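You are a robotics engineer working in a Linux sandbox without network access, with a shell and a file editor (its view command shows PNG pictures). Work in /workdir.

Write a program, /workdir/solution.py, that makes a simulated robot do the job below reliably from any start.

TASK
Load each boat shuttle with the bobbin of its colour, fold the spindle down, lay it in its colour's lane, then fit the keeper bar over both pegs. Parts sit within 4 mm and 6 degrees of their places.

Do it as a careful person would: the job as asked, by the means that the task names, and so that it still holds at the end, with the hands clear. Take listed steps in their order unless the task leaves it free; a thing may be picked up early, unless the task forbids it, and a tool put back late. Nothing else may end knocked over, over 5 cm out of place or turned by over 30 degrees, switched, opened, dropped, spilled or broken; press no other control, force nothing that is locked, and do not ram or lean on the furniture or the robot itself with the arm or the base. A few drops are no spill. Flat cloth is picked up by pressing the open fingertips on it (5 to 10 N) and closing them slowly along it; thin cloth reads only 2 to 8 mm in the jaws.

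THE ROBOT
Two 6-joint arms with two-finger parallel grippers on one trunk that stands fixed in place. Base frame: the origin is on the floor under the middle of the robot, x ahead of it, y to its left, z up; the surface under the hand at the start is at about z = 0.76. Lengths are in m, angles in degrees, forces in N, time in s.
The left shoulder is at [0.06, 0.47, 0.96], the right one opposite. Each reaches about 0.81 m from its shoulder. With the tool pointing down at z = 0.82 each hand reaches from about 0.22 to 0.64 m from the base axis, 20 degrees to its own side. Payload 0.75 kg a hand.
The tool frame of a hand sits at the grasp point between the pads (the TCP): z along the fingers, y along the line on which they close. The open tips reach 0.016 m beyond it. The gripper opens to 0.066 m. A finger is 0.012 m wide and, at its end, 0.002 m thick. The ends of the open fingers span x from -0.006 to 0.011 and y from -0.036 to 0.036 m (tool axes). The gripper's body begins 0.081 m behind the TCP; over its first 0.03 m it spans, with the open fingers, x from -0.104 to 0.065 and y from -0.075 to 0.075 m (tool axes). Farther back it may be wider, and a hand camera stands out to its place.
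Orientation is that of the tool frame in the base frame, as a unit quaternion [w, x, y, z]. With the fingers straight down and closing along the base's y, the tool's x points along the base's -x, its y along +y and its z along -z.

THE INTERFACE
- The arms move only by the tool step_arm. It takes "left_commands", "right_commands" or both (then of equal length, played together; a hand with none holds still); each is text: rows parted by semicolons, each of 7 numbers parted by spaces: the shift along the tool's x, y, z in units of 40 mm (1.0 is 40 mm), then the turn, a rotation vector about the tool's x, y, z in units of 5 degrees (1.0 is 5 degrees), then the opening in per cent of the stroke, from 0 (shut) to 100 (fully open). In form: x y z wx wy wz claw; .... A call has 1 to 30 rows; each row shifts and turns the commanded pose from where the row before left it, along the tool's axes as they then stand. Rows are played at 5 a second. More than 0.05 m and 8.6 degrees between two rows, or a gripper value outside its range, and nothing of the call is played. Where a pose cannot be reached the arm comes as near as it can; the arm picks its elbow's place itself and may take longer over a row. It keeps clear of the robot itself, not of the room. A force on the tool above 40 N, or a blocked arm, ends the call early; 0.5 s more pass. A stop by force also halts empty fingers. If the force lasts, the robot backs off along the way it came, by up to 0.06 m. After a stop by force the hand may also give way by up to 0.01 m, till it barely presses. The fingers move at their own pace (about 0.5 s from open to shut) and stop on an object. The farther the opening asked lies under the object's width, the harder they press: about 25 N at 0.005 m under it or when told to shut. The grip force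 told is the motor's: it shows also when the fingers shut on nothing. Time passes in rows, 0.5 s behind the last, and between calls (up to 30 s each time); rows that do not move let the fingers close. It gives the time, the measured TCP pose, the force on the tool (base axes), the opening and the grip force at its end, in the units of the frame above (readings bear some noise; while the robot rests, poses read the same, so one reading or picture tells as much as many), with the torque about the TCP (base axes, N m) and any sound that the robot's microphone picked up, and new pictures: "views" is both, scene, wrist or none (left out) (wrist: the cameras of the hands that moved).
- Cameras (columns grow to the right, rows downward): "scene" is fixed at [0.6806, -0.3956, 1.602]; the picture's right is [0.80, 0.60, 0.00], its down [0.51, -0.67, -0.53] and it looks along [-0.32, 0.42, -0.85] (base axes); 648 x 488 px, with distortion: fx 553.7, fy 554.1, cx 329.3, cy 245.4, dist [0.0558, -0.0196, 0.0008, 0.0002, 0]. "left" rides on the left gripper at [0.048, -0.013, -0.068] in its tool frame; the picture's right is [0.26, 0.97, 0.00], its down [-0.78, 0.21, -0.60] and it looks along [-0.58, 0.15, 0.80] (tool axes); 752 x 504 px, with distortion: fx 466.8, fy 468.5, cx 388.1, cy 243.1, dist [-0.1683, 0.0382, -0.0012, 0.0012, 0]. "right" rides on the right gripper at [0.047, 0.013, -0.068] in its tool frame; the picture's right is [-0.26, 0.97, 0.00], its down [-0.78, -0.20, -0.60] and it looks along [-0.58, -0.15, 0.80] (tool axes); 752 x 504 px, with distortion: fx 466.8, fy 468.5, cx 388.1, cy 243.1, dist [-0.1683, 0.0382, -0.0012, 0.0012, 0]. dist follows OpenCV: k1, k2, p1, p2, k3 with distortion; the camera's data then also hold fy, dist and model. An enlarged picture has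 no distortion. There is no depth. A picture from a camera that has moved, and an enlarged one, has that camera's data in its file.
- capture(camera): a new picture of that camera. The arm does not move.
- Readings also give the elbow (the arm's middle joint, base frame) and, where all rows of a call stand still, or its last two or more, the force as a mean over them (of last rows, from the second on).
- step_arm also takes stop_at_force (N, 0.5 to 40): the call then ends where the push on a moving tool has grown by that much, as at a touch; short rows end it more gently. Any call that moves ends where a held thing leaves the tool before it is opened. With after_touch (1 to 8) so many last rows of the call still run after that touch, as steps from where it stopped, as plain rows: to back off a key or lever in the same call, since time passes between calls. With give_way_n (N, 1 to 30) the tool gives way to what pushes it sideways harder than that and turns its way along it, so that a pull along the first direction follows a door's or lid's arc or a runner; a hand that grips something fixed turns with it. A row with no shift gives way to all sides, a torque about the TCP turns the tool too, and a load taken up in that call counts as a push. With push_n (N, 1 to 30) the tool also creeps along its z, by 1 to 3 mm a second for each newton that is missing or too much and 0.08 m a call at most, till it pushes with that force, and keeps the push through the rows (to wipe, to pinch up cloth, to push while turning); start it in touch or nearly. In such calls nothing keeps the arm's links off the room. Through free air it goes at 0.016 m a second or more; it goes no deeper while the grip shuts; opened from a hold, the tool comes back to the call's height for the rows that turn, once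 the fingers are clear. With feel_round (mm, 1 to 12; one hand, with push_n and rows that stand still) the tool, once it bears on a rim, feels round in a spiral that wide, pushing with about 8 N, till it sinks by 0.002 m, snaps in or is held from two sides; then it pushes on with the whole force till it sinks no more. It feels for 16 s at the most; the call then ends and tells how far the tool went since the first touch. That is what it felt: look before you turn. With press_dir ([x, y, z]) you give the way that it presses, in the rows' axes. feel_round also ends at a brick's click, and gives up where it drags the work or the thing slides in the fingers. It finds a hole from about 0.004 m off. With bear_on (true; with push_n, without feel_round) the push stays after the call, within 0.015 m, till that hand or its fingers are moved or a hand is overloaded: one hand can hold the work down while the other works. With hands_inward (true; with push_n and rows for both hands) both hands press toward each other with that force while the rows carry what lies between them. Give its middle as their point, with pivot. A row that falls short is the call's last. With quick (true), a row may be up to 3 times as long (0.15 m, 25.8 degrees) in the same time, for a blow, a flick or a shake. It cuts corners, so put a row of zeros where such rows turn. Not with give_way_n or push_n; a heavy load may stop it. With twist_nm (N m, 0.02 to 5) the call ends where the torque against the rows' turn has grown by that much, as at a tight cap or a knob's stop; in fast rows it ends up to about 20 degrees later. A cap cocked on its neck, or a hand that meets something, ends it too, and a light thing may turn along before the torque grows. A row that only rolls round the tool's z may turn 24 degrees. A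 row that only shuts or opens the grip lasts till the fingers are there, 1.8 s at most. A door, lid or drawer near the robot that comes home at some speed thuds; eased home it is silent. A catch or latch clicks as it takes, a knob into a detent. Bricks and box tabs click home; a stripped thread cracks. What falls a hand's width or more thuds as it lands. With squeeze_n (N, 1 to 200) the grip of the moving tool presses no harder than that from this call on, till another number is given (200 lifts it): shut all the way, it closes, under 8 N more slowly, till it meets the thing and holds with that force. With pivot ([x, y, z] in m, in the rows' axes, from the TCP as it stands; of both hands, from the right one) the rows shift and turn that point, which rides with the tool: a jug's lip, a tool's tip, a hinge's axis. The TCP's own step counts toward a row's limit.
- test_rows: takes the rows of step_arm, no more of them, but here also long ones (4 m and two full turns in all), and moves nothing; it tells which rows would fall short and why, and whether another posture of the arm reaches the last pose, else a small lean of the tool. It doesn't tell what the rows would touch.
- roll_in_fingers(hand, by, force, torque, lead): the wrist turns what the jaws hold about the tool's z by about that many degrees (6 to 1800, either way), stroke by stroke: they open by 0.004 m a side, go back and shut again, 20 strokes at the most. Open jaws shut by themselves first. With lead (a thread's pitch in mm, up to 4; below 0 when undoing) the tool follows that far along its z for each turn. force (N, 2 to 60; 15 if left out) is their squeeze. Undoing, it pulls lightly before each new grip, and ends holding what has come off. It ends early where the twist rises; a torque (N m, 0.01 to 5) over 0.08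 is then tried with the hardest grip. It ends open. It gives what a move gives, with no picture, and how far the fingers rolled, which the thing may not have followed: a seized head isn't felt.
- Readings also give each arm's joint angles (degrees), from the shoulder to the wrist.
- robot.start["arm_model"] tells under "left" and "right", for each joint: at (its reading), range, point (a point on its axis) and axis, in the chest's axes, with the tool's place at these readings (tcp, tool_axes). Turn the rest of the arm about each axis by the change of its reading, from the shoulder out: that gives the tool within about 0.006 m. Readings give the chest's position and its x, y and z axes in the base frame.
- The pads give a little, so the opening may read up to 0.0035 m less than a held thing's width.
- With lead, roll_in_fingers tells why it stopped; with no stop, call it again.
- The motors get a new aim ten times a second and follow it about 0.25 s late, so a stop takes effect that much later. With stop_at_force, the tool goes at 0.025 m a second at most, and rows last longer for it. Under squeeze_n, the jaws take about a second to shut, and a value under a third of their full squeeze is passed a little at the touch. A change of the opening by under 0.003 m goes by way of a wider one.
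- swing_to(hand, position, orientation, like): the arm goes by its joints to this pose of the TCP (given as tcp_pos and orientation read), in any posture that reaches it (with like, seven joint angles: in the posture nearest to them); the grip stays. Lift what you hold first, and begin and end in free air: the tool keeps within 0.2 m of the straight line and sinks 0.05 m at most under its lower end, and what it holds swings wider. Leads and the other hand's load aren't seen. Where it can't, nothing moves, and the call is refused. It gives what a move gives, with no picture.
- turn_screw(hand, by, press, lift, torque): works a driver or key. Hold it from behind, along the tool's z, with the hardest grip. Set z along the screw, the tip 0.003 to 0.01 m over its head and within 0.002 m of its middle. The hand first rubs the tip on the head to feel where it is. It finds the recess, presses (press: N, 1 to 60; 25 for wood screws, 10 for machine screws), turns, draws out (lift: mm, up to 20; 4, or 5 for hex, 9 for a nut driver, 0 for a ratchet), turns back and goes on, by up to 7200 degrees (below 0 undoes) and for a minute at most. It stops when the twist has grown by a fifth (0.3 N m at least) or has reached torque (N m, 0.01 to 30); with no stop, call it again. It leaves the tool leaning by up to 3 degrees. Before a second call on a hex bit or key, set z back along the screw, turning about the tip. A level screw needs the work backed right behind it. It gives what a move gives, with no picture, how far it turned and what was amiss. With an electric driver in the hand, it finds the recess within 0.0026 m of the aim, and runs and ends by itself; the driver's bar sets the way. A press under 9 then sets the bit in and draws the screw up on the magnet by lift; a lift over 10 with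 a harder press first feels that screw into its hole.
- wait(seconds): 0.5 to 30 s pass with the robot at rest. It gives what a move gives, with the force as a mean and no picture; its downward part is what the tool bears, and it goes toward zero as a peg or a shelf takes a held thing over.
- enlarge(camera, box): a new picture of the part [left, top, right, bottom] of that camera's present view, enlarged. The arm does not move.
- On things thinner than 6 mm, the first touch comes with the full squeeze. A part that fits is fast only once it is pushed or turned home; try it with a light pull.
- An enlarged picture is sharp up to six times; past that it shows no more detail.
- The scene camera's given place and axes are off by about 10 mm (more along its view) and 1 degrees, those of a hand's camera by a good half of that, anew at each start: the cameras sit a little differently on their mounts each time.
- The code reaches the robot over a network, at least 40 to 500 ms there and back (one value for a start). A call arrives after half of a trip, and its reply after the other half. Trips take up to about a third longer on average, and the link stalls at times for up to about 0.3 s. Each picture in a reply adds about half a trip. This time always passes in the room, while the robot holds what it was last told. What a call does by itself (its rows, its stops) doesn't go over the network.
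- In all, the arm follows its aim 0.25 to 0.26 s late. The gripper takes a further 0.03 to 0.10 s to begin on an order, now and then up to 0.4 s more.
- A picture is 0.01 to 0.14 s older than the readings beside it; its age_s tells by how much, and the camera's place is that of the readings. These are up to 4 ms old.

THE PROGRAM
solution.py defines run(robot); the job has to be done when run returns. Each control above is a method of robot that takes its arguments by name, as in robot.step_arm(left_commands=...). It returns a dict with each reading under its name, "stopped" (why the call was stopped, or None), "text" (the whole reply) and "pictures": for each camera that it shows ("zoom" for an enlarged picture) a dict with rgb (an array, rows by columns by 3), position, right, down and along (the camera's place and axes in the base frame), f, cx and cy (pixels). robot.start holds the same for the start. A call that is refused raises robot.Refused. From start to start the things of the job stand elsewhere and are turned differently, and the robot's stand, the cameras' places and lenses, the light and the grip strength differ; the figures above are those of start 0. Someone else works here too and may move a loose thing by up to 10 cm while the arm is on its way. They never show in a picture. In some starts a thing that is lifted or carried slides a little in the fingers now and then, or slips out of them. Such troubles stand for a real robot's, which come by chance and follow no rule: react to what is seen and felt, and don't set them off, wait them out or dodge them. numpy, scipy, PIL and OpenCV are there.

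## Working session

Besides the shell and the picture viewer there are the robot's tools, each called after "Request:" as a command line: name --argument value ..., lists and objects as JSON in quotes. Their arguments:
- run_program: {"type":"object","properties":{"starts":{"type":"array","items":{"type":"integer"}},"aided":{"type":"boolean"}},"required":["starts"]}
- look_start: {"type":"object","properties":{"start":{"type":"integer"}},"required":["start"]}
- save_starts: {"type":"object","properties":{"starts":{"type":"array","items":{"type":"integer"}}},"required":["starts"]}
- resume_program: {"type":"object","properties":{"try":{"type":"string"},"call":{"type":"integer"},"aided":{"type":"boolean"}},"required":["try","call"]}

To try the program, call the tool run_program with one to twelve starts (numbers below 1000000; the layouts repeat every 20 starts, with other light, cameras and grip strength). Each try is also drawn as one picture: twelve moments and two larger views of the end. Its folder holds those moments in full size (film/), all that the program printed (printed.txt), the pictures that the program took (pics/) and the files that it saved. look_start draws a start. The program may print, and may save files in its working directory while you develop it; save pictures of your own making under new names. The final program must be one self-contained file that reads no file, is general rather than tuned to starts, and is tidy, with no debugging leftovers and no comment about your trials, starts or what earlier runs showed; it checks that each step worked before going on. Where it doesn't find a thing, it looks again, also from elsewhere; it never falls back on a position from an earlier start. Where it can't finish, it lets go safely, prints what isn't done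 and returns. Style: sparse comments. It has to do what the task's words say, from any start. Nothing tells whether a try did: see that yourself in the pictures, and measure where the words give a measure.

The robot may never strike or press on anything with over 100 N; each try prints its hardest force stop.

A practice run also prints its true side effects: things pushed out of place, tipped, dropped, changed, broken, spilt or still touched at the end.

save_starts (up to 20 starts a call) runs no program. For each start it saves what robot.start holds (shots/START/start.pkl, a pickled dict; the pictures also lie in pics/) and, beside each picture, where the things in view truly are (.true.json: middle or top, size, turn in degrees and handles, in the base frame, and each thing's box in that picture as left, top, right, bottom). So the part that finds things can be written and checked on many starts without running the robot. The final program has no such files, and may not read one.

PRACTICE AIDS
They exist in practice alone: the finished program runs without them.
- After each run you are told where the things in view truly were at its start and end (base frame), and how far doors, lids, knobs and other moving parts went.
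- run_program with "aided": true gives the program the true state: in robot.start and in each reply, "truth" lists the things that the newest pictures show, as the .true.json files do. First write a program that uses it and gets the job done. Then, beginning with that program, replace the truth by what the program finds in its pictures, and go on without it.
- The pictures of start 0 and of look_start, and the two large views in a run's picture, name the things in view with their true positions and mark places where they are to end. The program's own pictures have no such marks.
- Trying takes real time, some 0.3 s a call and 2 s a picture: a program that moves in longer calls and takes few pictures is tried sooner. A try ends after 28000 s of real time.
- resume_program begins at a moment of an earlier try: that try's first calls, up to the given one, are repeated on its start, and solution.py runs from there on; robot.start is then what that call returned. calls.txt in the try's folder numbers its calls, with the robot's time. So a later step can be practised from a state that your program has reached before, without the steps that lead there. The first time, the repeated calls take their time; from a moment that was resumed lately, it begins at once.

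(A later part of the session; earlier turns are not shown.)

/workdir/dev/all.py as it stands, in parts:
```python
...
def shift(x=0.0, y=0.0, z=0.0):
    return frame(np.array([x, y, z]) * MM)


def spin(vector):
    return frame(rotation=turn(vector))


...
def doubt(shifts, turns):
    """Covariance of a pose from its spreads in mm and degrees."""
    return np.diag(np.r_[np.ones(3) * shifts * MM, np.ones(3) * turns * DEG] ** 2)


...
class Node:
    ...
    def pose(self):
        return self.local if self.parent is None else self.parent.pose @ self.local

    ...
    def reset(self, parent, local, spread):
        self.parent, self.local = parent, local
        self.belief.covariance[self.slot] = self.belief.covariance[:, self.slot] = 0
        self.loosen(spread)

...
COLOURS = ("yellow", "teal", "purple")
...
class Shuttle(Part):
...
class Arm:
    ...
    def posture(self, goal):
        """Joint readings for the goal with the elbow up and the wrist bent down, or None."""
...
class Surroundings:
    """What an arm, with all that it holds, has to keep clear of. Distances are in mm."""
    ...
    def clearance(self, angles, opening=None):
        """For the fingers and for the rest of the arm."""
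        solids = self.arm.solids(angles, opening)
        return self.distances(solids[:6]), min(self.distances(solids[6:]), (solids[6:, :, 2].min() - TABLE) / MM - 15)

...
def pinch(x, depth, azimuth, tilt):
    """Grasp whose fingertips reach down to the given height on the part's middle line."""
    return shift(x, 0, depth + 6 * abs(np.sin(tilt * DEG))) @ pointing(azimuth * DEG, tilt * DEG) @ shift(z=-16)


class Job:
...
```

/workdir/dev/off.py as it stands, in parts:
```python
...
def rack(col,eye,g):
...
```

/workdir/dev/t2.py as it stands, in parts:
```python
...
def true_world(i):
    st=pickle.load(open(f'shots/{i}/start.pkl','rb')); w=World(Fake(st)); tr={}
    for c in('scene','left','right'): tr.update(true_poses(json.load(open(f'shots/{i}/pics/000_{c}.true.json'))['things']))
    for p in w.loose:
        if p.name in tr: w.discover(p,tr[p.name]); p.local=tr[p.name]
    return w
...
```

```bash
cd /workdir; cat dev/p7_job.py dev/dbg.py
```

```text
# ---------------------------------------------------------------- the job

HALF_TURNS = (np.eye(4), spin(Z * np.pi))


def backed(tool, distance=55):
    """The pose from which the tool comes in."""
    return frame(unit(Z - tool[:3, 2]) * distance * MM) @ tool


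def pinch(x, depth, azimuth, tilt):
    """Grasp whose fingertips reach down to the given height on the part's middle line."""
    return shift(x, 0, depth + 6 * abs(np.sin(tilt * DEG))) @ pointing(azimuth * DEG, tilt * DEG) @ shift(z=-16)


class Job:
    def __init__(self, robot):
        self.world = World(robot)
        self.left, self.right = self.world.arms

    # ------------------------------------------------------------ getting about

    def travel(self, arm, tool, pace=32):
        angles = arm.posture(tool)
        if angles is None:
            raise Setback(f"the {arm.side} arm cannot reach")
        arm.follow(Surroundings(self.world, arm).route(angles), pace)

    def park(self, arm):
        shoulder = arm.linkage.pivots[1]
        self.travel(arm, frame((shoulder[0] + 0.22, shoulder[1], TABLE + 0.28)) @ pointing(0))

    def cost(self, around, tool, opening, lift):
        """How awkward a tool pose is, with the way in from lift mm above; infinite if it can't be had."""
        arm = around.arm
        angles = arm.posture(tool)
        above = None if angles is None else arm.linkage.solve(raised(tool, lift), angles)
        if above is None:
            return np.inf
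        fingers, body = around.clearance(angles, opening)
        if fingers < 0.5 or body < 4:
            return np.inf
        slack = min(arm.linkage.slack(angles), arm.linkage.slack(above)) / DEG
        blind = hidden(self.world.scene_camera.pose[:3, 3], raised(tool, -40)[None, :3, 3], arm.solids(angles, opening))[0]
        return max(0, 20 - slack) + max(0, 4 - fingers) + max(0, 18 - body) + 6 * blind + abs(angles[5]) + abs(angles[3])

    def choose(self, arm, part, grasps, goals, opening, lift):
        """The best of the (penalty, grasp) for taking the part and setting it at one of the goals, or None."""
        around = Surroundings(self.world, arm, [part])
        options = [(penalty + self.cost(around, part.pose @ grasp, opening, 50), grasp) for penalty, grasp in grasps]
        least, best = np.inf, None
        for cost, grasp in sorted(options, key=lambda option: option[0]):
            if cost >= least:
                break
            cost += min(self.cost(around, goal @ grasp, opening, lift) for goal in goals)
            if cost < least:
                least, best = cost, grasp
        return best

    def best_seat(self, arm, part, base, seats, opening, lift):
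        """The seat on base that the arm can best bring the held part to."""
        around = Surroundings(self.world, arm)
        costs = [self.cost(around, base.pose @ seat @ inverse(part.local), opening, lift) for seat in seats]
        if np.isinf(min(costs)):
            raise Setback(f"the {part.name} cannot be brought to its place as it is held")
        return seats[np.argmin(costs)]

    # ------------------------------------------------------------ finding things

    def look_at(self, arm, point, swing=0, tilt=0, distance=260, wanted=()):
        """Turns the hand camera on a point; swing is the view's turn away from the arm's direction."""
        camera = arm.camera.local
        target = carry(camera, unit(np.array([0, -0.2, 1])) * distance * MM)
        azimuth = heading(point - arm.linkage.pivots[1]) + swing * DEG
        around = Surroundings(self.world, arm)
        for lean in (0, 12, -12, 24, 36):
            tool = frame(point) @ pointing(azimuth, (tilt + lean) * DEG) @ inverse(frame(target))
            angles = arm.posture(tool)
            if angles is not None and min(around.clearance(angles)) > 30 and tool[2, 3] > TABLE + 0.12:
                arm.follow(around.route(angles), 32)
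                return self.world.glance(arm, *wanted)
        return []

    def calibrate(self, arm, looks):
        for part, swing, tilt in looks:
            self.look_at(arm, part.pose[:3, 3], swing, tilt, wanted=[part])

    def survey(self):
        world = self.world
        for arm in world.arms:
            self.park(arm)
        world.scan(*world.loose)
        world.inspect(world.rack, *world.shuttles.values())
        world.inspect(world.rack, world.bar, *world.bobbins.values())

    # ------------------------------------------------------------ taking and leaving

    def pick(self, arm, part, grasps, goals, width, opening, lift):
        world = self.world
        arm.claw = 100 * opening / OPEN
        for _ in range(4):
            grasp = self.choose(arm, part, grasps, goals(), opening, lift)
            if grasp is None:
                raise Setback(f"the {arm.side} hand finds no grasp on the {part.name}")
            planned = part.pose @ grasp
            self.travel(arm, backed(planned))
            if part not in world.glance(arm, part) + world.inspect(part):
                raise Setback(f"the {part.name} is not where it was")
            way = gap(part.pose @ grasp, planned)
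            if length(way[:3]) < 8 * MM and length(way[3:]) < 6 * DEG:
                break
        arm.go(backed(part.pose @ grasp, 25), part.pose @ grasp)
        world.glance(arm, part)
        arm.settle(part.pose @ grasp, 1.3, tries=3)
        arm.grip(0, 2)
        if not -5 < arm.opening - width < 2:
            raise Setback(f"the fingers missed the {part.name}")
        part.attach(arm.tool, doubt(1.5, 2))

    def release(self, arm, part, parent, opening):
        arm.grip(opening, 2)
        part.attach(parent, doubt(2, 2))

    # ------------------------------------------------------------ the steps

    def load(self, colour):
        world, arm = self.world, self.left
        bobbin, spindle, shuttle = world.bobbins[colour], world.spindles[colour], world.shuttles[colour]
        grasps = [(abs(tilt - 20) / 4, shift(z=62) @ pointing(azimuth * DEG, tilt * DEG) @ shift(z=-4))
                  for tilt in (20, 30, 40, 50, 60) for azimuth in range(0, 360, 20)]
        seats = [shift(z=spindle.collar) @ spin(Z * azimuth * DEG) for azimuth in range(0, 360, 20)]
        self.pick(arm, bobbin, grasps, lambda: [spindle.pose @ seat for seat in seats], 20, 44, 95)
        arm.go(raised(arm.tool.pose, 40), free=False)
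        world.glance(arm, bobbin)
        seat = self.best_seat(arm, bobbin, spindle, seats, 30, 95)

        def at(depth):
            return spindle.pose @ shift(z=spindle.tip - spindle.collar - depth) @ seat @ inverse(bobbin.local)

        self.travel(arm, at(-20))
        world.glance(arm, shuttle, bobbin)
        world.inspect(shuttle, bobbin)
        arm.go(at(-6))
        world.glance(arm, shuttle, bobbin)
        world.inspect(spindle, bobbin)
        mouth = [bobbin.local[:3, 3]]
        arm.settle(at(-4), 1.2, mouth)
        for depth in (8, 25, 55, 83):
            arm.go(at(depth), pace=6, free=False)
            note("depth", depth, arm.miss(at(depth), mouth), arm.reply["left_contact_force"])
            if arm.miss(at(depth), mouth)[0, 2] > 5:
                raise Setback(f"the {bobbin.name} does not slide on")
        world.inspect(shuttle, bobbin)
        self.release(arm, bobbin, spindle, 34)
        arm.go(backed(arm.tool.pose, 45))
        world.glance(arm, shuttle, bobbin)
        note("seat", bobbin.local[:3, 3] / MM)

    def fold(self, colour):
        world, arm = self.world, self.left
        bobbin, spindle, shuttle = world.bobbins[colour], world.spindles[colour], world.shuttles[colour]
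        around = Surroundings(world, arm, [shuttle])

        def touch(angle, hold, off=0):
            """Tool pose with the leading corner of the fingertips on the bobbin's back."""
            corner = (shuttle.hinge @ spin(Y * angle * DEG) @ shift(-9.5 - off, 0, 78))[:3, 3]
            return shuttle.pose @ frame(corner) @ hold

        holds = [(abs(tilt) / 4, spin(-Y * tilt * DEG) @ shift(-6, 0, 16) @ half @ pointing(0))
                 for tilt in (0, 15, -15) for half in HALF_TURNS]
        cost, hold = min(((penalty + self.cost(around, touch(0, hold, 14), 7, 30) + self.cost(around, touch(90, hold), 7, 30), hold)
                          for penalty, hold in holds), key=lambda option: option[0])
        if np.isinf(cost):
            raise Setback(f"the {spindle.name} is out of reach")
        arm.claw = 100 * 7 / OPEN
        self.travel(arm, raised(touch(0, hold, 14), 35))
        world.inspect(shuttle, bobbin)
        arm.go(touch(0, hold, 14))
        arm.settle(touch(0, hold, 12), 1.5, tries=3)
        for angles in ((0, 10, 20), (30, 40, 50), (60, 70, 80), (85, 92)):
            arm.go(*[touch(angle, hold) for angle in angles], pace=8, free=False)
            spindle.reset(shuttle, shuttle.hinge @ spin(Y * min(90, angles[-1]) * DEG), doubt(0.05, (0.05, 20, 0.05)))
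            world.inspect(shuttle, bobbin)
            note("fold", angles, turn_vector(spindle.local[:3, :3]) / DEG, arm.miss(touch(angles[-1], hold), [0 * X]),
                 arm.reply["left_contact_force"])
        arm.go(raised(arm.tool.pose, 60))
        arm.claw = 100
        world.glance(arm, shuttle, bobbin)
        note("folded", turn_vector(spindle.local[:3, :3]) / DEG, bobbin.local[:3, 3] / MM)

    def lay(self, colour):
        world, arm = self.world, self.left
        shuttle, rack = world.shuttles[colour], world.rack
        grasps = [(abs(tilt) / 3, pinch(0, 11, azimuth, tilt)) for tilt in (0, -10, 10, -20, 20, -28) for azimuth in (0, 180)]
        seats = [shift(rack.lanes[colour], 0, rack.floor) @ spin(Z * np.pi / 2) @ half for half in HALF_TURNS]
        self.pick(arm, shuttle, grasps, lambda: [rack.pose @ seat for seat in seats], 36, 48, 50)
        arm.go(raised(arm.tool.pose, 30))
        world.glance(arm, shuttle)
        seat = self.best_seat(arm, shuttle, rack, seats, 42, 50)

        def at(aside, height, lean=1):
            """With lean, one corner of the hull hangs lowest; aside is the shift towards that corner."""
            return (rack.pose @ seat @ shift(aside, aside, height) @ spin(lean * DEG * np.array([-9, 1.6, 0]))
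                    @ inverse(shuttle.local))

        ends = carry(shuttle.local, np.array([(-70, 0, 0), (70, 0, 0)]) * MM)
        self.travel(arm, at(0, 45, 0))
        world.glance(arm, rack, shuttle)
        arm.go(at(-2.5, 15))
        world.glance(arm, rack, shuttle)
        world.inspect(rack, shuttle)
        arm.settle(at(-2.5, 13), 1.5, ends, tries=3)
        for stage in ((-2.5, 7), (2.5, 7), (2.5, 3, 0.3), (1, -0.5, 0)):
            arm.go(at(*stage), pace=5, free=False)
            note("stage", stage, untwist(inverse(rack.pose @ seat) @ shuttle.pose) / np.repeat([MM, DEG], 3), arm.reply["left_contact_force"])
        world.inspect(rack, shuttle)
        note("held", untwist(inverse(rack.pose @ seat) @ shuttle.pose) / np.repeat([MM, DEG], 3))
        self.release(arm, shuttle, rack, 43)
        arm.go(raised(arm.tool.pose, 60))
        arm.claw = 100
        world.glance(arm, rack, shuttle)
        note("laid", untwist(inverse(seat) @ shuttle.local) / np.repeat([MM, DEG], 3))

    def pass_bar(self):
        world, arm = self.world, self.right
        bar, rack = world.bar, world.rack
        self.park(self.left)
        self.calibrate(arm, [(bar, 0, 0), (bar, 70, -10), (bar, -60, 15), (rack, 0, 20)])
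        grasps = [(abs(tilt) / 4 + abs(x) / 10, pinch(x, 3, azimuth, tilt))
                  for x in (0, -30, 30, -60, 60) for tilt in (0, -15, 15, -28) for azimuth in (0, 180)]
        seats = [shift(x, y, 36.5) @ spin(Z * yaw * DEG) @ half for x in (-35, 0, 35) for y in (-35, 0, 35)
                 for yaw in (-45, -20, 0, 20, 45) for half in HALF_TURNS]
        seats = [seat for seat in seats if room(carry(seat, bar.skin), rack.solids) > 10 * MM]
        self.pick(arm, bar, grasps, lambda: [rack.pose @ seat for seat in seats], 20, 40, 40)
        arm.go(raised(arm.tool.pose, 30))
        world.glance(arm, bar)
        seat = self.best_seat(arm, bar, rack, seats, 30, 40)
        self.travel(arm, raised(rack.pose @ seat @ inverse(bar.local), 30))
        world.glance(arm, rack, bar)
        world.inspect(rack, bar)
        arm.go(raised(rack.pose @ seat @ inverse(bar.local), 0.5), pace=8, free=False)
        self.release(arm, bar, None, 34)
        arm.go(backed(arm.tool.pose, 45))
        self.park(arm)
        world.inspect(rack, bar)

    def fit_bar(self):
        world, arm = self.world, self.left
        bar, rack = world.bar, world.rack
        grasps = [(abs(tilt) / 3, pinch(0, 3, azimuth, tilt)) for tilt in (0, -10, 10, -20, 20, -28) for azimuth in (0, 180)]
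        seats = [shift(z=rack.shoulder) @ half for half in HALF_TURNS]
        self.pick(arm, bar, grasps, lambda: [rack.pose @ seat for seat in seats], 20, 40, 50)
        arm.go(raised(arm.tool.pose, 35))
        world.glance(arm, bar)
        seat = self.best_seat(arm, bar, rack, seats, 30, 50)

        def at(height):
            return rack.pose @ shift(z=height) @ seat @ inverse(bar.local)

        holes = carry(bar.local, np.outer(rack.pegs, X) * MM)
        self.travel(arm, at(34))
        world.glance(arm, rack, bar)
        world.inspect(rack, bar)
        arm.go(at(25))
        world.inspect(rack, bar)
        arm.settle(at(23), 1.0, holes)
        for height in (16, 8, 0.5):
            arm.go(at(height), pace=5, free=False)
            note("height", height, arm.miss(at(height), holes).ravel(), arm.reply["left_contact_force"])
        world.inspect(rack, bar)
        self.release(arm, bar, rack, 34)
        arm.go(backed(arm.tool.pose, 55))
        world.glance(arm, rack, bar)
        self.park(arm)
        world.inspect(rack, bar)
        note("bar", untwist(inverse(seat) @ bar.local) / np.repeat([MM, DEG], 3))

    def work(self):
        world = self.world
        self.survey()
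        self.calibrate(self.left, [(world.shuttles["teal"], 0, 0), (world.rack, 0, 10), (world.rack, 70, -10),
                                   (world.rack, -60, 0), (world.shuttles["purple"], -80, 20)])
        for colour in COLOURS:
            self.load(colour)
            self.fold(colour)
        for colour in ("teal", "yellow", "purple"):
            self.lay(colour)
        self.pass_bar()
        self.fit_bar()


def run(robot):
    Job(robot).work()


# ================= development wrapper
import pickle, time, traceback, os
np.set_printoptions(precision=2, suppress=True, linewidth=220)
_log = open('log.txt', 'w'); _S = dict(n=0, clock=0, pic=0, truth={}, t0=time.process_time()); _rec = []
def note(*a): print('%3d %5.0f' % (_S['n'], _S['clock']), *a, file=_log, flush=True)
def _overlay(world, view):
    im = np.ascontiguousarray((view.rgb ** .8 * 255).astype('u1')[:, :, ::-1]); ci = inverse(view.camera.pose)
    for p in world.parts:
        if not p.found: continue
        so = carry(ci, np.concatenate([carry(o.pose, o.solids) for o in world.parts if o.found and o is not p] + [world.arm_solids(view.camera)]))
        pose = ci @ p.pose; o = view.outline(p, pose, so)
        if len(o[0]) == 0: continue
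        reach = max(2, .7 * view.focal[0] * MM / max(length(pose[:3, 3]), .08))
        px, ac, th = view.trace(pose, o, reach); uv = view.project(carry(pose, o[0])); hit = th & (np.abs(((px - uv) * ac).sum(1)) < .35 * reach)
        for (u, v), h in zip(uv, hit): cv2.circle(im, (int(round(u)), int(round(v))), 1, (0, 255, 0) if h else (0, 0, 255), -1)
    return im
class _Robot:
    def __init__(s, r): s.r = r; s.start = r.start; s.Refused = r.Refused; _rec.append(('start', {}, r.start))
    def __getattr__(s, name):
        def call(**kw):
            out = getattr(s.r, name)(**kw); _S['n'] += 1; _S['clock'] = out.get('clock', _S['clock'])
            _rec.append((name, kw, {k: v for k, v in out.items() if k != 'pictures'}))
            if out.get('stopped'): note('STOPPED', out['stopped'])
            for line in out.get('text', '').splitlines():
                if any(w in line.lower() for w in ('sound', 'thud', 'click', 'short', 'heard')): note('TEXT', line[:200])
            return out
        return call
_study = World.study
def study(self, picture, camera, wanted=(), *a, **k):
    _S['seen'] = []
    before = {p.name: p.pose for p in self.parts if p.found}
    r = _study(self, picture, camera, wanted, *a, **k); _S['pic'] += 1
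    cam = 'scene' if camera is self.scene_camera else 'left' if camera is self.arms[0].camera else 'right'
    note('  pic', cam, ' '.join(_S['seen']), *['MISS:' + p.name for p in wanted if p not in r and p in self.loose])
    os.makedirs('ov', exist_ok=True)
    cv2.imwrite('ov/%03d_%s.jpg' % (_S['n'], cam), _overlay(self, View(picture, camera, self.arm_solids(camera))), [1, 88])
    return r
World.study = study
_observe = Belief.observe
def observe(self, node, origin, seen, weight):
    e = self.relation(node, origin)[0]; chi = self.surprise(node, origin, seen, weight); b = _S.get('best')
    d = untwist(inverse(e) @ seen)
    _S.setdefault('seen', []).append('%s[%d/%d x%.0f%s %.1fmm %.1fd]' % (''.join(w[:2] for w in node.name.split()), b.hits, b.points, chi, '!' if _S.pop('loose', 0) else '', length(d[:3]) / MM, length(d[3:]) / DEG))
    _observe(self, node, origin, seen, weight)
Belief.observe = observe
_surprise = Belief.surprise
def surprise(self, *a):
    c = _surprise(self, *a)
    if c > 30: _S['loose'] = 1
    return c
Belief.surprise = surprise
_best = World.best_fit
def best_fit(self, *a, **k):
    _S['best'] = _best(self, *a, **k); _S.pop('loose', 0); return _S['best']
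World.best_fit = best_fit
def _wrap(cls, name):
    f = getattr(cls, name)
    def g(self, *a, **k):
        note(name, *[getattr(x, 'name', getattr(x, 'side', x)) for x in a if isinstance(x, (str, Part, Arm))])
        try: return f(self, *a, **k)
        except Setback as e:
            if not hasattr(e, 'told'): e.told = 1; note('SETBACK', name, e)
            raise
    setattr(cls, name, g)
for _n in [n for n, f in vars(Job).items() if callable(f) and n[0] != '_' and n not in ('cost', 'travel', 'choose', 'best_seat') and not n.startswith('is_')]: _wrap(Job, _n)
_settle = Arm.settle
def settle(self, goal, tolerance, points=((0, 0, 0),), *a, **k):
    n = _S['n']; r = _settle(self, goal, tolerance, points, *a, **k); note('  settle', _S['n'] - n, r, self.miss(goal, points).ravel()); return r
Arm.settle = settle
_grip = Arm.grip
def grip(self, *a, **k):
    _grip(self, *a, **k); note('  grip', a, '->', round(self.opening, 1), self.reply[self.side + '_finger_force'], 'tilt %.0f' % np.degrees(np.arccos(-self.tool.pose[2, 2])), 'q', np.round(self.angles / DEG))
Arm.grip = grip
_follow = Arm.follow; _moves = []
def follow(self, path, *a, **k):
    before = (self.angles, self.aim, self.leads.copy())
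    try: _follow(self, path, *a, **k)
    finally: _moves.append((_S['n'], self.side, *before, np.array(path), self.aim, self.angles, k.get('free', a[1] if len(a) > 1 else True)))
Arm.follow = follow
_run = run
def run(robot):
    try: _run(_Robot(robot))
    except Exception:
        note(traceback.format_exc()); print(traceback.format_exc()[-300:])
    note('END cpu %.0f pics %d' % (time.process_time() - _S['t0'], _S['pic']))
    pickle.dump(_rec, open('rec.pkl', 'wb')); pickle.dump(_moves, open('moves.pkl', 'wb'))
```

```bash
cd /workdir; cat dev/lib.py dev/t2.py dev/replay.py dev/mv.py dev/mont.py; ls runs runs/007 runs/007/*; cat runs/007/*/log.txt 2>/dev/null | tail -60
```

```text
import sys,glob,pickle,json,time,os
sys.path.insert(0,'/workdir/dev')
os.environ.setdefault('OMP_NUM_THREADS','1'); os.environ.setdefault('OPENBLAS_NUM_THREADS','1')
exec(compile(''.join(open(f).read() for f in sorted(glob.glob('/workdir/dev/p[0-9]_*.py'))),'/workdir/dev/all.py','exec'))
open('/workdir/dev/all.py','w').write(''.join(open(f).read() for f in sorted(glob.glob('/workdir/dev/p[0-9]_*.py'))))
np.set_printoptions(precision=2,suppress=True,linewidth=220)
from mont import mont
class Fake:
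    def __init__(s,start): s.start=start
def true_poses(things):
    out={}
    for t in things:
        n=t['name']; w=n.split()
        k=w[0]+' shuttle' if 'boat' in n else 'rack' if 'rack' in n else 'bar' if 'keeper' in n else w[0]+' bobbin' if 'bobbin' in n else None
        if k: out[k]=frame([*t['centre'][:2],t['foot_top_z'][0]],turn(Z*t['yaw']*DEG))
    return out
def overlay(world,view,parts=None,arms=True):
    im=np.ascontiguousarray((view.rgb**.8*255).astype('u1')[:,:,::-1]); ci=inverse(view.camera.pose)
    if arms:
        for s in carry(ci,world.arm_solids(view.camera)):
            for a,b in itertools.combinations(range(8),2):
                if bin(a^b).count('1')==1:
                    P=np.linspace(s[a],s[b],12); ok=P[:,2]>.01
                    if ok.sum()>1: cv2.polylines(im,[view.project(P[ok]).round().astype('i4')],False,(255,200,0),1)
    for p in parts or world.parts:
        if not p.found: continue
        so=carry(ci,np.concatenate([carry(o.pose,o.solids) for o in world.parts if o.found and o is not p]+[world.arm_solids(view.camera)]))
        pose=ci@p.pose; o=view.outline(p,pose,so)
        if len(o[0])==0: continue
        sc=view.focal[0]*MM/max(length(pose[:3,3]),.08); reach=max(2,.7*sc)
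        px,ac,th=view.trace(pose,o,reach); uv=view.project(carry(pose,o[0])); hit=th&(np.abs(((px-uv)*ac).sum(1))<.35*reach)
        for (u,v),h in zip(uv,hit): cv2.circle(im,(int(round(u)),int(round(v))),1,(0,255,0) if h else (0,0,255),-1)
    return im
from lib import *
def true_world(i):
    st=pickle.load(open(f'shots/{i}/start.pkl','rb')); w=World(Fake(st)); tr={}
    for c in('scene','left','right'): tr.update(true_poses(json.load(open(f'shots/{i}/pics/000_{c}.true.json'))['things']))
    for p in w.loose:
        if p.name in tr: w.discover(p,tr[p.name]); p.local=tr[p.name]
    return w
if __name__=='__main__':
  for i in range(20):
    w=true_world(i); arm=w.arms[1]; res=[]
    for off in(0,20,40,60,75):
        ok=[]
        for tilt in(0,10,-10,20,-20,30,-30):
            for sg,fl,gf in itertools.product((1,-1),(0,1),(0,1)):
                g=shift(sg*off,0,3)@pointing(fl*np.pi,tilt*DEG)@shift(z=-16)
                a=arm.posture(w.bar.pose@g)
                if a is None: continue
                G=w.rack.pose@shift(z=39)@spin(Z*np.pi*gf)@g
                b=arm.posture(G)
                if b is None or arm.posture(raised(G,35)) is None: continue
                ok.append((tilt,round(min(arm.linkage.slack(a),arm.linkage.slack(b))/DEG)))
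        res.append((off,sorted(set(ok),key=lambda t:-t[1])[:2]))
    print(i,w.rack.pose[:2,3],w.bar.pose[:2,3],round(heading(w.bar.pose[:3,0])/DEG),[r for r in res if r[1]][:3])
"""replay a recorded run through the current code (valid while the call sequence is the same)"""
import sys,os,pickle,json,glob,cv2,numpy as np
os.environ.setdefault('OMP_NUM_THREADS','1')
import functools
@functools.lru_cache(None)
def index(run):
    rec=pickle.load(open(f'/workdir/runs/{run}/rec.pkl','rb')); fs=sorted(glob.glob(f'/workdir/runs/{run}/pics/*.png'),key=lambda f:int(os.path.basename(f).split('_')[0]))
    fs=[f for f in fs if not os.path.basename(f).startswith('000_')]
    ns=[n for n,(name,kw,r) in enumerate(rec) if name in('capture','enlarge') or kw.get('views') in('wrist','scene')]
    return dict(zip(ns,fs))
def pictures(run,n):
    out={}
    for f in [index(run)[n]] if n in index(run) else []:
        k=os.path.basename(f)[:-4].split('_')[1]; j=json.load(open(f[:-4]+'.json'))
        j={a:np.array(b) if isinstance(b,list) else b for a,b in j.items()}; j['rgb']=cv2.imread(f)[:,:,::-1].copy(); out[k]=j
    return out
class Replay:
    class Refused(Exception): pass
    class End(BaseException): pass
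    def __init__(s,run,upto=10**9):
        s.run=run; s.rec=pickle.load(open(f'/workdir/runs/{run}/rec.pkl','rb')); s.start=s.rec[0][2]; s.n=0; s.upto=upto
    def __getattr__(s,name):
        def call(**kw):
            s.n+=1
            if s.n>=len(s.rec) or s.n>s.upto: raise s.End('end')
            if s.rec[s.n][0]!=name or s.rec[s.n][1].get('views')!=kw.get('views'): raise s.End(f'diverged at {s.n}')
            return dict(s.rec[s.n][2],pictures=pictures(s.run,s.n))
        return call
def program(run=None):
    g={'__name__':'sol'}; f=f'/workdir/runs/{run}/solution.py' if run else '/workdir/solution.py'
    os.makedirs('/workdir/tmp',exist_ok=True); os.chdir('/workdir/tmp'); exec(compile(open(f).read(),f,'exec'),g); return g
import sys,pickle,numpy as np
np.set_printoptions(precision=2,suppress=True,linewidth=220,floatmode='fixed',sign=' ')
for n,side,q0,aim0,leads,path,aim,q,free in pickle.load(open(f'/workdir/runs/{sys.argv[1]}/moves.pkl','rb')):
    if int(sys.argv[2])<=n<=int(sys.argv[3]):
        d=np.degrees; print('%3d'%n,'F' if free else 'c','want',np.clip(d(path[-1]-q0),-9.99,9.99),'err',d(q-path[-1]),'lag',d(aim-q))
import sys,cv2,numpy as np,glob,os
def mont(out,files,cols=2,w=752,h=504):
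    ims=[]
    for f in files:
        im=cv2.imread(f) if isinstance(f,str) else f
        s=min(w/im.shape[1],h/im.shape[0]); im=cv2.resize(im,None,fx=s,fy=s,interpolation=cv2.INTER_AREA) if abs(s-1)>1e-3 else im
        c=np.zeros((h,w,3),np.uint8); c[:im.shape[0],:im.shape[1]]=im[:h,:w]
        if isinstance(f,str): cv2.putText(c,os.path.basename(f)[:-4],(5,18),0,.6,(0,255,255),2)
        ims.append(c)
    while len(ims)%cols: ims.append(np.zeros((h,w,3),np.uint8))
    cv2.imwrite(out,np.vstack([np.hstack(ims[i:i+cols]) for i in range(0,len(ims),cols)]))
if __name__=='__main__':
    d=sys.argv[2]; cols=int(os.environ.get('C',2)); w=int(os.environ.get('W',752))
    fs=[]
    for a in sys.argv[3:]: fs+=sorted(glob.glob(f'{d}/{a}*.[pj][np]g'))
    mont(sys.argv[1],fs,cols,w,int(w*504/752))
runs:
002_start0
003_start0
003_start5
003_start9
004_start0
005_start0
006_start0
007_start0
008_start0ls: cannot access 'runs/007': No such file or directory
ls: cannot access 'runs/007/*': No such file or directory
```

View /workdir/start0/pics/000_scene.png

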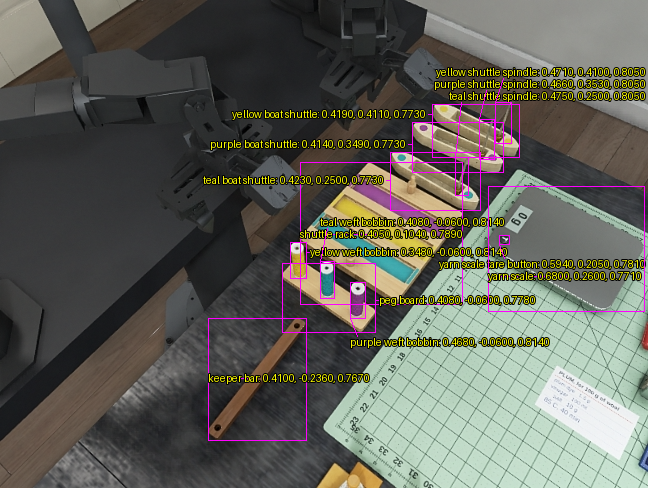

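```bash
cd /workdir; ls runs/007_start0; cut -c1-230 runs/007_start0/log.txt | head -150
```

```text
calls.txt
film
film.png
log.txt
moves.pkl
ov
pics
printed.txt
rec.pkl
solution.py
  0     0 work
  0     0 survey
  0     0 park left
  1     3 park right
  3     6   pic scene ra[387/397 x1 1.8mm 0.8d] yesh[126/126 x1 4.0mm 1.5d] tesh[126/126 x0 2.5mm 0.2d] push[124/126 x1 0.6mm 1.8d] ba[119/135 x0 2.6mm 1.7d] yebo[83/86 x0 0.8mm 1.8d] tebo[82/88 x0 2.2mm 1.0d] pubo[80/88 x0 1.0mm 
  4     6   pic scene ra[373/397 x4 1.0mm 0.3d] yesh[122/122 x3 0.6mm 0.6d] tesh[124/124 x3 0.7mm 0.3d] push[124/124 x2 0.7mm 0.4d] yebo[84/86 x13 1.9mm 0.9d] tebo[82/88 x6 2.3mm 0.5d] pubo[86/89 x6 1.1mm 0.3d]
  5     6   pic scene ra[380/397 x1 0.4mm 0.1d] ba[135/135 x1 3.4mm 0.3d] tesh[124/124 x1 0.3mm 0.1d] push[44/44 x1 0.8mm 0.6d] yebo[84/86 x1 10.5mm 0.6d] tebo[82/88 x0 1.6mm 0.2d] pubo[80/89 x0 0.8mm 0.0d]
  5     6 calibrate left
  5     6 look_at left
  7    19   pic left tesh[122/126 x1 16.2mm 2.3d] yesh[91/92 x1 1.0mm 0.4d] push[60/63 x0 0.4mm 0.4d]
  7    19 look_at left
  9    23   pic left ra[298/328 x1 3.1mm 0.1d] tesh[81/82 x4 1.5mm 0.7d] pubo[73/79 x8 4.7mm 3.0d]
  9    23 look_at left
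 11    28   pic left ra[276/312 x2 3.2mm 0.7d] tesh[69/70 x0 0.6mm 0.6d]
 11    28 look_at left
 13    35   pic left ra[312/341 x2 1.8mm 0.1d] ba[26/30 x7 5.1mm 3.8d] yebo[75/77 x24 5.6mm 3.1d] tebo[78/80 x5 3.7mm 1.8d] pubo[79/79 x8 0.5mm 2.4d]
 13    35 look_at left
 13    35 load yellow
 13    35 pick left yellow bobbin
 15    41   pic left ba[67/70 x1 1.0mm 0.7d] yebo[64/67 x6 1.2mm 0.9d] tebo[49/52 x3! 4.0mm 3.5d] pubo[37/37 x2 2.2mm 0.8d]
 16    41   pic scene ra[28/31 x5 0.6mm 0.6d] yebo[85/87 x6 1.2mm 1.3d] tebo[86/88 x1! 3.8mm 1.4d]
 18    45   pic left ba[36/38 x3 2.9mm 1.7d] yebo[66/68 x1 0.3mm 0.1d] tebo[25/26 x8 2.1mm 18.3d] pubo[17/17 x3 1.2mm 1.7d]
 21    48   settle 3 True [ 0.58 -0.34 -0.65]
 22    50   grip (0, 2) -> 19.7 25.0 tilt 20 q [62. 44. 67.  2. 47. -4.]
 24    52   pic left yebo[46/48 x0 0.4mm 0.1d] tebo[40/40 x25 2.1mm 0.7d]
 26    58   pic left tesh[50/50 x5 1.4mm 0.5d] yebo[39/48 x1 0.2mm 0.1d] MISS:yellow shuttle
 27    58   pic scene yesh[122/122 x0 0.4mm 0.1d] tesh[54/54 x1 0.8mm 0.4d] push[124/124 x0 0.6mm 0.2d] yebo[59/63 x6 2.2mm 0.4d]
 29    62   pic left tesh[36/36 x2 0.3mm 0.4d] push[19/19 x2 0.9mm 0.2d] yebo[42/48 x3 0.4mm 1.6d] MISS:yellow shuttle
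 30    62   pic scene yesh[115/115 x0 0.6mm 0.1d] push[45/45 x0 0.5mm 0.1d] yebo[55/63 x5 1.7mm 0.1d]
 33    68   settle 3 True [ 0.99 -0.42 -0.34]
 34    69 depth 8 [[-0.02 -1.67  0.45]] [-0.5, -0.3, 2.7]
 35    70 depth 25 [[ 0.18 -1.77  0.67]] [0.8, -0.5, 2.5]
 36    72 depth 55 [[ 0.06 -2.86  1.06]] [1.1, -0.6, 3.3]
 37    74 depth 83 [[ 0.1  -3.58  0.76]] [1.0, 0.3, 3.2]
 38    74   pic scene yesh[99/114 x0! 1.0mm 1.1d] push[113/124 x1 0.8mm 0.1d] yebo[63/63 x2 3.4mm 0.1d]
 38    74 release left yellow bobbin yellow spindle
 39    76   grip (34, 2) -> 33.6 0.0 tilt 21 q [ -0.  16. 113.  27.  42. -81.]
 41    78   pic left push[47/47 x3 1.1mm 0.2d] yebo[60/65 x1 2.2mm 1.2d] MISS:yellow shuttle
 41    78 seat [ 0.93  0.42 13.16]
 41    78 fold yellow
 43    83   pic scene yesh[104/113 x0 0.8mm 0.3d] tesh[20/23 x0 13.2mm 2.0d] push[109/124 x1 1.0mm 0.2d] yebo[88/88 x5 1.0mm 7.7d]
 45    86   settle 1 True [ 0.93  0.51 -0.41]
 47    88   pic scene yesh[105/113 x0 0.9mm 0.2d] tesh[24/27 x1! 11.9mm 1.7d] push[112/124 x1 0.7mm 0.7d] yebo[52/54 x5 2.7mm 3.4d]
 47    88 fold (0, 10, 20) [ 0.02 20.78 -0.  ] [[ 1.96 -2.05  1.32]] [7.8, -1.0, -2.6]
 49    91   pic scene yesh[96/102 x1 3.5mm 0.5d] tesh[23/26 x0 0.2mm 1.1d] push[110/124 x0 1.0mm 0.2d] yebo[60/63 x11 2.1mm 10.1d]
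 49    91 fold (30, 40, 50) [ 0.02 49.91 -0.01] [[2.22 0.44 0.77]] [6.7, 0.8, -2.9]
 51    94   pic scene yesh[88/101 x1 1.0mm 0.3d] tesh[19/24 x25 9.8mm 4.2d] push[110/124 x1 2.8mm 0.2d] yebo[22/30 x20 1.0mm 2.9d]
 51    94 fold (60, 70, 80) [ 0.02 79.62 -0.01] [[ 1.87 -2.18  1.32]] [-0.4, 0.5, 2.6]
 53    96   pic scene yesh[94/107 x1 1.6mm 0.2d] tesh[21/25 x10 13.8mm 4.7d] push[109/124 x1 1.0mm 0.3d] MISS:yellow bobbin
 53    96 fold (85, 92) [ 0. 90.  0.] [[ 2.14 -2.58  2.34]] [-0.2, -0.2, 5.4]
 55   100   pic left yesh[91/94 x3 0.6mm 0.6d] push[56/56 x7 0.7mm 0.6d] MISS:yellow bobbin
 55   100 folded [ 0. 90.  0.] [ 0.35  0.26 12.43]
 55   100 load teal
 55   100 pick left teal bobbin
 57   106   pic left ba[43/45 x4 2.7mm 0.4d] tebo[56/58 x2 0.4mm 0.5d] pubo[56/58 x6 1.2mm 0.7d]
 58   106   pic scene ra[30/34 x4 1.8mm 1.0d] tebo[84/86 x6 1.5mm 0.2d] pubo[85/87 x2 2.0mm 0.1d]
 60   110   pic left tebo[66/67 x2 0.3mm 2.7d] pubo[27/27 x8 1.5mm 1.2d]
 60   110   settle 0 True [ 0.94  0.4  -0.83]
 61   112   grip (0, 2) -> 19.9 25.3 tilt 30 q [ 55.  45.  68.   8.  35. -16.]
 63   114   pic left ba[30/31 x4 2.7mm 0.5d] tebo[33/35 x1 1.2mm 9.9d] pubo[44/44 x0! 2.0mm 0.5d]
 65   120   pic left yesh[30/30 x3 4.4mm 2.0d] tebo[29/34 x7 0.4mm 0.4d] MISS:teal shuttle
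 66   120   pic scene ra[159/168 x1 1.0mm 0.1d] tesh[123/123 x9! 11.0mm 7.5d] yesh[60/60 x1 0.5mm 0.3d] push[111/111 x1 0.7mm 0.1d] tebo[55/56 x11 2.0mm 2.2d]
 68   124   pic left yesh[45/45 x3 0.7mm 0.4d] push[36/36 x0 0.4mm 0.1d] tebo[30/35 x3 0.3mm 0.4d] MISS:teal shuttle
 69   124   pic scene yesh[52/53 x0 0.9mm 0.4d] tesh[113/114 x0 1.7mm 0.3d] push[66/66 x0 1.0mm 0.1d] tebo[49/50 x6 2.2mm 0.6d]
 70   127   settle 1 True [0.17 0.61 0.72]
 71   128 depth 8 [[ 1.86 -0.82  0.72]] [-0.2, -0.3, 2.7]
 72   130 depth 25 [[ 2.07 -0.64  1.07]] [-0.6, -0.7, 2.4]
 73   132 depth 55 [[ 1.85 -1.26  1.09]] [0.9, -0.6, 2.1]
 74   134 depth 83 [[ 2.04 -2.2   1.74]] [1.2, 0.3, 2.3]
 75   134   pic scene ra[97/101 x1 0.3mm 0.2d] tesh[53/60 x1! 7.9mm 2.1d] push[35/35 x2 6.8mm 0.7d] tebo[48/52 x11 0.8mm 0.6d]
 75   134 release left teal bobbin teal spindle
 76   136   grip (34, 2) -> 33.6 0.0 tilt 30 q [ 39.  23. 105. -38.  42.  85.]
 78   138   pic left yesh[46/46 x1 0.5mm 0.1d] push[58/58 x1 0.4mm 0.6d] tebo[46/52 x1 2.3mm 0.1d] MISS:teal shuttle
 78   138 seat [ 0.65  1.55 13.74]
 78   138 fold teal
 80   142   pic scene ra[100/105 x1 0.7mm 0.4d] tesh[105/114 x2 0.9mm 1.7d] push[23/23 x1 0.4mm 0.6d] tebo[81/87 x2 0.4mm 20.9d]
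 82   146   settle 1 True [-0.34 -0.36 -2.74]
 84   148   pic scene ra[104/108 x0 0.4mm 0.3d] tesh[108/116 x1 5.4mm 1.2d] push[37/38 x8 5.8mm 1.4d] tebo[54/54 x6 0.6mm 0.1d]
 84   148 fold (0, 10, 20) [ 0.02 19.94 -0.  ] [[1.55 0.65 0.72]] [9.1, -3.6, -1.6]
 86   152   pic scene ra[103/107 x0 0.4mm 0.4d] tesh[100/104 x0 1.7mm 0.3d] push[26/26 x1 0.9mm 1.0d] tebo[55/58 x2 2.4mm 1.0d]
 86   152 fold (30, 40, 50) [-0.   49.18  0.  ] [[ 1.13 -1.3   1.68]] [7.3, -4.4, -3.1]
 88   155   pic scene ra[101/103 x0 0.2mm 0.3d] tesh[97/110 x0 0.5mm 0.1d] push[15/18 x6 10.1mm 6.8d] tebo[25/31 x1! 1.6mm 10.2d]
 88   155 fold (60, 70, 80) [ 0.   80.84 -0.  ] [[ 1.71 -1.08  1.91]] [1.1, 0.0, 2.6]
 90   157   pic scene ra[100/103 x0 0.2mm 0.2d] tesh[81/91 x1 0.5mm 0.2d] push[11/16 x4 2.7mm 2.3d] MISS:teal bobbin
 90   157 fold (85, 92) [ 0. 90.  0.] [[ 0.54 -1.8   2.57]] [0.5, 0.2, 2.6]
 92   161   pic left ra[21/31 x1! 0.7mm 2.8d] tesh[90/96 x8 1.4mm 0.5d] push[47/48 x3 0.4mm 0.3d] MISS:teal bobbin
 92   161 folded [ 0. 90.  0.] [ 1.59 -0.68 12.29]
 92   161 load purple
 92   161 pick left purple bobbin
 94   167   pic left ba[21/23 x15 2.8mm 1.1d] pubo[55/59 x6 0.6mm 0.7d]
 95   167   pic scene ra[21/25 x1! 0.6mm 2.8d] pubo[86/88 x1 1.7mm 0.1d]
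 97   170   pic left pubo[66/66 x8 0.7mm 0.1d]
100   173   settle 3 True [ 0.12  1.1  -1.08]
101   174   grip (0, 2) -> 19.8 24.6 tilt 30 q [ 51.  53.  54.   8.  42. -16.]
103   176   pic left ba[17/17 x16 2.5mm 1.1d] pubo[31/35 x0 0.9mm 0.1d]
105   182   pic left pubo[28/37 x9 1.2mm 2.0d] MISS:purple shuttle
106   182   pic scene push[124/124 x1 0.8mm 0.3d] yesh[123/123 x1 0.4mm 0.4d] tesh[86/86 x2 0.5mm 0.5d] pubo[36/37 x4! 6.1mm 16.8d]
108   187   pic left yesh[24/24 x1 1.2mm 1.2d] pubo[29/34 x2! 2.3mm 6.9d] MISS:purple shuttle
109   187   pic scene yesh[123/123 x1 0.4mm 0.3d] push[114/114 x0 1.3mm 0.2d] pubo[35/35 x3 0.9mm 2.2d]
112   192   settle 3 True [-0.31  0.47  0.12]
113   193 depth 8 [[ 2.52 -1.72  1.38]] [0.9, 0.7, 3.2]
114   194 depth 25 [[ 3.81 -0.86  2.55]] [0.3, -0.9, 2.2]
115   196 depth 55 [[ 2.94 -1.63  2.76]] [-0.2, 0.1, 2.0]
116   198 depth 83 [[ 3.43 -2.9   2.47]] [0.5, -0.5, 3.6]
117   198   pic scene push[87/88 x1! 6.4mm 3.0d] yesh[33/40 x2 1.4mm 0.6d] tesh[84/90 x3 0.4mm 0.6d] pubo[30/30 x2 0.8mm 0.7d]
117   198 release left purple bobbin purple spindle
118   200   grip (34, 2) -> 34.6 0.1 tilt 30 q [ 30.  19. 112. -40.  46. 100.]
120   202   pic left yesh[50/50 x1 0.7mm 0.5d] pubo[52/52 x3 3.7mm 0.1d] MISS:purple shuttle
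120   202 seat [ 1.61  0.07 12.12]
120   202 fold purple
122   208   pic scene push[109/117 x1 0.6mm 0.3d] yesh[101/113 x2 4.6mm 1.1d] tesh[84/91 x2 0.2mm 0.5d] pubo[87/89 x3 4.1mm 6.4d] yebo[16/25 x2! 8.3mm 3.0d]
124   211   settle 1 True [ 0.44  0.8  -2.09]
126   213   pic scene push[101/114 x0 1.8mm 0.4d] yesh[83/87 x1 4.1mm 0.5d] tesh[83/89 x2 0.3mm 0.6d] pubo[56/57 x1 1.3mm 0.6d]
126   213 fold (0, 10, 20) [ 0.01 20.49 -0.  ] [[ 1.13 -0.84  0.19]] [8.0, -1.8, -1.8]
128   216   pic scene push[95/102 x0 0.8mm 0.1d] yesh[68/70 x2 3.4mm 0.0d] tesh[83/89 x1 0.3mm 0.5d] pubo[58/64 x1 2.0mm 4.0d]
128   216 fold (30, 40, 50) [ 0.   48.58 -0.  ] [[1.37 0.7  1.86]] [8.2, -2.0, -2.8]
130   219   pic scene push[93/105 x1 0.5mm 0.2d] yesh[50/54 x1 4.9mm 0.3d] tesh[92/101 x0 0.2mm 0.1d] pubo[19/19 x2 6.6mm 2.8d] tebo[34/34 x25 7.3mm 7.7d]
130   219 fold (60, 70, 80) [-0.   77.76  0.  ] [[ 2.24 -0.35  2.27]] [0.7, 0.9, 2.5]
132   222   pic scene push[95/108 x2 4.4mm 1.2d] yesh[49/49 x2 8.6mm 0.7d] tesh[93/101 x0 3.1mm 0.6d] pubo[26/26 x2 5.3mm 2.0d]
132   222 fold (85, 92) [-0.  88.8  0. ] [[ 1.39 -2.66  2.86]] [0.8, 0.1, 2.3]
134   225   pic left push[91/96 x11 1.3mm 0.5d] yesh[88/88 x2 0.3mm 0.2d] tesh[16/16 x5 7.7mm 1.6d] MISS:purple bobbin
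134   225 folded [-0.   88.71  0.  ] [ 1.36 -0.32 11.9 ]
134   225 lay teal
134   225 pick left teal shuttle
134   225 SETBACK pick the left hand finds no grasp on the teal shuttle
134   225 Traceback (most recent call last):
  File "solution.py", line 1311, in run
    try: _run(_Robot(robot))
         ~~~~^^^^^^^^^^^^^^^
  File "solution.py", line 1227, in run
    Job(robot).work()
    ~~~~~~~~~~~~~~~^^
  File "solution.py", line 1289, in g
    try: return f(self, *a, **k)
                ~^^^^^^^^^^^^^^^
  File "solution.py", line 1221, in work
    self.lay(colour)
    ~~~~~~~~^^^^^^^^
  File "solution.py", line 1289, in g
    try: return f(self, *a, **k)
                ~^^^^^^^^^^^^^^^
  File "solution.py", line 1130, in lay
    self.pick(arm, shuttle, grasps, lambda: [rack.pose @ seat for seat in seats], 36, 48, 50)
    ~~~~~~~~~^^^^^^^^^^^^^^^^^^^^^^^^^^^^^^^^^^^^^^^^^^^^^^^^^^^^^^^^^^^^^^^^^^^^^^^^^^^^^^^^
  File "solution.py", line 1289, in g
    try: return f(self, *a, **k)
                ~^^^^^^^^^^^^^^^
  File "solution.py", line 1038, in pick
    raise Setback(f"the {arm.side} hand finds no grasp on the {part.name}")
<run_path>.Setback: the left hand finds no grasp on the teal shuttle
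```

```bash
cd /workdir; cat > dev/t3.py <<'E'
from t2 import *
w=true_world(0); J=Job.__new__(Job); J.world=w; J.left,J.right=w.arms; arm=J.left
for c in COLOURS:
    sp=w.spindles[c]; sp.local=Shuttle.hinge@spin(Y*np.pi/2); b=w.bobbins[c]; b.reset(sp,shift(z=12),doubt(1,1))
sh=w.shuttles['teal']; around=Surroundings(w,arm,[sh])
for tilt in (0,10,-10,20,-20):
  for az in (0,180):
    g=pinch(0,11,az,tilt)
    for name,P in (('pick',sh.pose),('goal',w.rack.pose@shift(56,0,10)@spin(Z*np.pi/2)),('goal2',w.rack.pose@shift(56,0,10)@spin(-Z*np.pi/2))):
        a=arm.posture(P@g); print(tilt,az,name,None if a is None else (np.round(np.degrees(a)),np.round(around.clearance(a,48),1)))
E
python3 dev/t3.py; cat runs/007_start0/printed.txt | tail -5; cat shots/0/pics/000_scene.true.json | head -c 2500
```

```text
0 0 pick (array([  31.,   30.,  102.,   -0.,   48., -150.]), array([ 1.2, 48.8]))
0 0 goal (array([51., 50., 62.,  0., 68., 52.]), array([-3.5, 34. ]))
0 0 goal2 (array([  51.,   50.,   62.,   -0.,   68., -128.]), array([-3.5, 34. ]))
0 180 pick (array([ 31.,  30., 102.,   0.,  48.,  30.]), array([ 1.2, 20. ]))
0 180 goal (array([  51.,   50.,   62.,   -0.,   68., -128.]), array([-3.5, 34. ]))
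0 180 goal2 (array([51., 50., 62.,  0., 68., 52.]), array([-3.5, 34. ]))
10 0 pick (array([  29.,   35.,   93.,    5.,   61., -155.]), array([ 4.8, 50. ]))
10 0 goal (array([ 54.,  45.,  71., -10.,  58.,  60.]), array([-3.2, 39.3]))
10 0 goal2 (array([  48.,   56.,   50.,    8.,   80., -133.]), array([-3.2, 39.3]))
10 180 pick (array([ 34.,  26., 110.,  -9.,  35.,  40.]), array([ 0.7, 23.5]))
10 180 goal (array([  48.,   56.,   50.,    8.,   80., -133.]), array([-3.2, 39.3]))
10 180 goal2 (array([ 54.,  45.,  71., -10.,  58.,  60.]), array([-3.2, 39.3]))
-10 0 pick (array([  34.,   26.,  110.,   -9.,   35., -140.]), array([ 0.7, 42. ]))
-10 0 goal (array([48., 56., 50.,  8., 80., 47.]), array([-3.2, 32.3]))
-10 0 goal2 (array([  54.,   45.,   71.,  -10.,   58., -120.]), array([-3.2, 32.3]))
-10 180 pick (array([29., 35., 93.,  5., 61., 25.]), array([ 4.4, 24.3]))
-10 180 goal (array([  54.,   45.,   71.,  -10.,   58., -120.]), array([-3.2, 32.3]))
-10 180 goal2 (array([48., 56., 50.,  8., 80., 47.]), array([-3.2, 32.3]))
20 0 pick (array([  27.,   41.,   83.,    9.,   74., -158.]), array([ 5.3, 35.8]))
20 0 goal (array([ 57.,  42.,  79., -22.,  50.,  71.]), array([-2.6, 44.3]))
20 0 goal2 (array([  45.,   65.,   33.,   14.,   95., -134.]), array([-2.6, 44.3]))
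20 180 pick (array([ 37.,  24., 118., -29.,  25.,  61.]), array([ 0.5, 28.5]))
20 180 goal (array([  45.,   65.,   33.,   14.,   95., -134.]), array([-2.6, 44.3]))
20 180 goal2 (array([ 57.,  42.,  79., -22.,  50.,  71.]), array([-2.6, 44.3]))
-20 0 pick (array([  37.,   24.,  118.,  -29.,   25., -119.]), array([ 0.5, 39.5]))
-20 0 goal (array([45., 65., 33., 14., 95., 46.]), array([-2.6, 32.9]))
-20 0 goal2 (array([  57.,   42.,   79.,  -22.,   50., -109.]), array([-2.6, 32.9]))
-20 180 pick (array([27., 41., 83.,  9., 74., 22.]), array([ 5.3, 29.8]))
-20 180 goal (array([  57.,   42.,   79.,  -22.,   50., -109.]), array([-2.6, 32.9]))
-20 180 goal2 (array([45., 65., 33., 14., 95., 46.]), array([-2.6, 32.9]))
                ~^^^^^^^^^^^^^^^
  File "solution.py", line 1038, in pick
    raise Setback(f"the {arm.side} hand finds no grasp on the {part.name}")
<run_path>.Setback: the left hand finds no grasp on the teal shuttle

{"time_s": 0.0, "things": [{"name": "shuttle rack", "centre": [0.405, 0.104, 0.789], "size": [0.22, 0.208, 0.059], "yaw": -89.0, "tilt": 0, "foot_top_z": [0.76, 0.819], "box": [300, 162, 462, 304]}, {"name": "purple boat shuttle", "centre": [0.414, 0.349, 0.773], "size": [0.19, 0.036, 0.026], "yaw": -175.0, "tilt": 0, "foot_top_z": [0.76, 0.786], "box": [412, 122, 503, 172]}, {"name": "purple weft bobbin", "centre": [0.468, -0.06, 0.814], "size": [0.021, 0.021, 0.084], "yaw": -90.0, "tilt": 0, "foot_top_z": [0.772, 0.856], "box": [350, 282, 365, 318]}, {"name": "yellow boat shuttle", "centre": [0.419, 0.411, 0.773], "size": [0.19, 0.036, 0.026], "yaw": 179.0, "tilt": 0, "foot_top_z": [0.76, 0.786], "box": [432, 104, 519, 157]}, {"name": "yellow weft bobbin", "centre": [0.348, -0.06, 0.814], "size": [0.021, 0.021, 0.084], "yaw": -90.0, "tilt": 0, "foot_top_z":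 [0.772, 0.856], "box": [290, 242, 306, 278]}, {"name": "teal boat shuttle", "centre": [0.423, 0.25, 0.773], "size": [0.19, 0.036, 0.026], "yaw": 179.0, "tilt": 0, "foot_top_z": [0.76, 0.786], "box": [390, 152, 480, 210]}, {"name": "teal weft bobbin", "centre": [0.408, -0.06, 0.814], "size": [0.021, 0.021, 0.084], "yaw": -90.0, "tilt": 0, "foot_top_z": [0.772, 0.856], "box": [320, 261, 334, 298]}, {"name": "keeper bar", "centre": [0.41, -0.236, 0.767], "size": [0.22, 0.02, 0.014], "yaw": -87.0, "tilt": 0, "foot_top_z": [0.76, 0.774], "box": [208, 318, 306, 440]}, {"name": "teal shuttle spindle", "centre": [0.475, 0.25, 0.805], "moves": "turns", "axis": [0.02, 1.0, 0.0], "pivot": [0.475, 0.25, 0.776], "now": 90.0, "shut_open": [0.0, 90.0], "box": [455, 157, 468, 195]}, {"name": "peg board", "centre": [0.408, -0.06, 0.778], "size": [0.044, 0.17, 0.037], "yaw": -90.0, "tilt": 0, "foot_top_z": [0.76, 0.797], "box": [282, 263, 375, 332]}, {"name": "purple shuttle spindle", "centre": [0.466, 0.353, 0.805], "moves": "turns", "axis": [-0.08, 1.0, 0.0], "pivot": [0.466, 0.353, 0.776], "now": 90.0, "shut_open": [0.0, 90.0], "box": [479, 119, 494, 159]}, {"name": "yarn scale tare button", "centre": [0.594, 0.205, 0.781], "handles": [[0.594, 0.205, 0.783]], "moves": "slides", "axis": [0.0, 0.0, -1.0], "now": -0.0, "shut_open": [0.0, 0.002], "box": [499, 235, 509, 244]}, {"name": "yellow shuttle spindle", "centre": [0.471, 0.41, 0.805], "moves": "turns", "axis": [0.01, 1.0, 0.0], "pivot": [0.471, 0.41, 0.776], "now": 90.0, "shut_open": [0.0, 90.0], "box": [495, 102, 511, 143]}, {"name": "yarn scale", "centre": [0.6
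```

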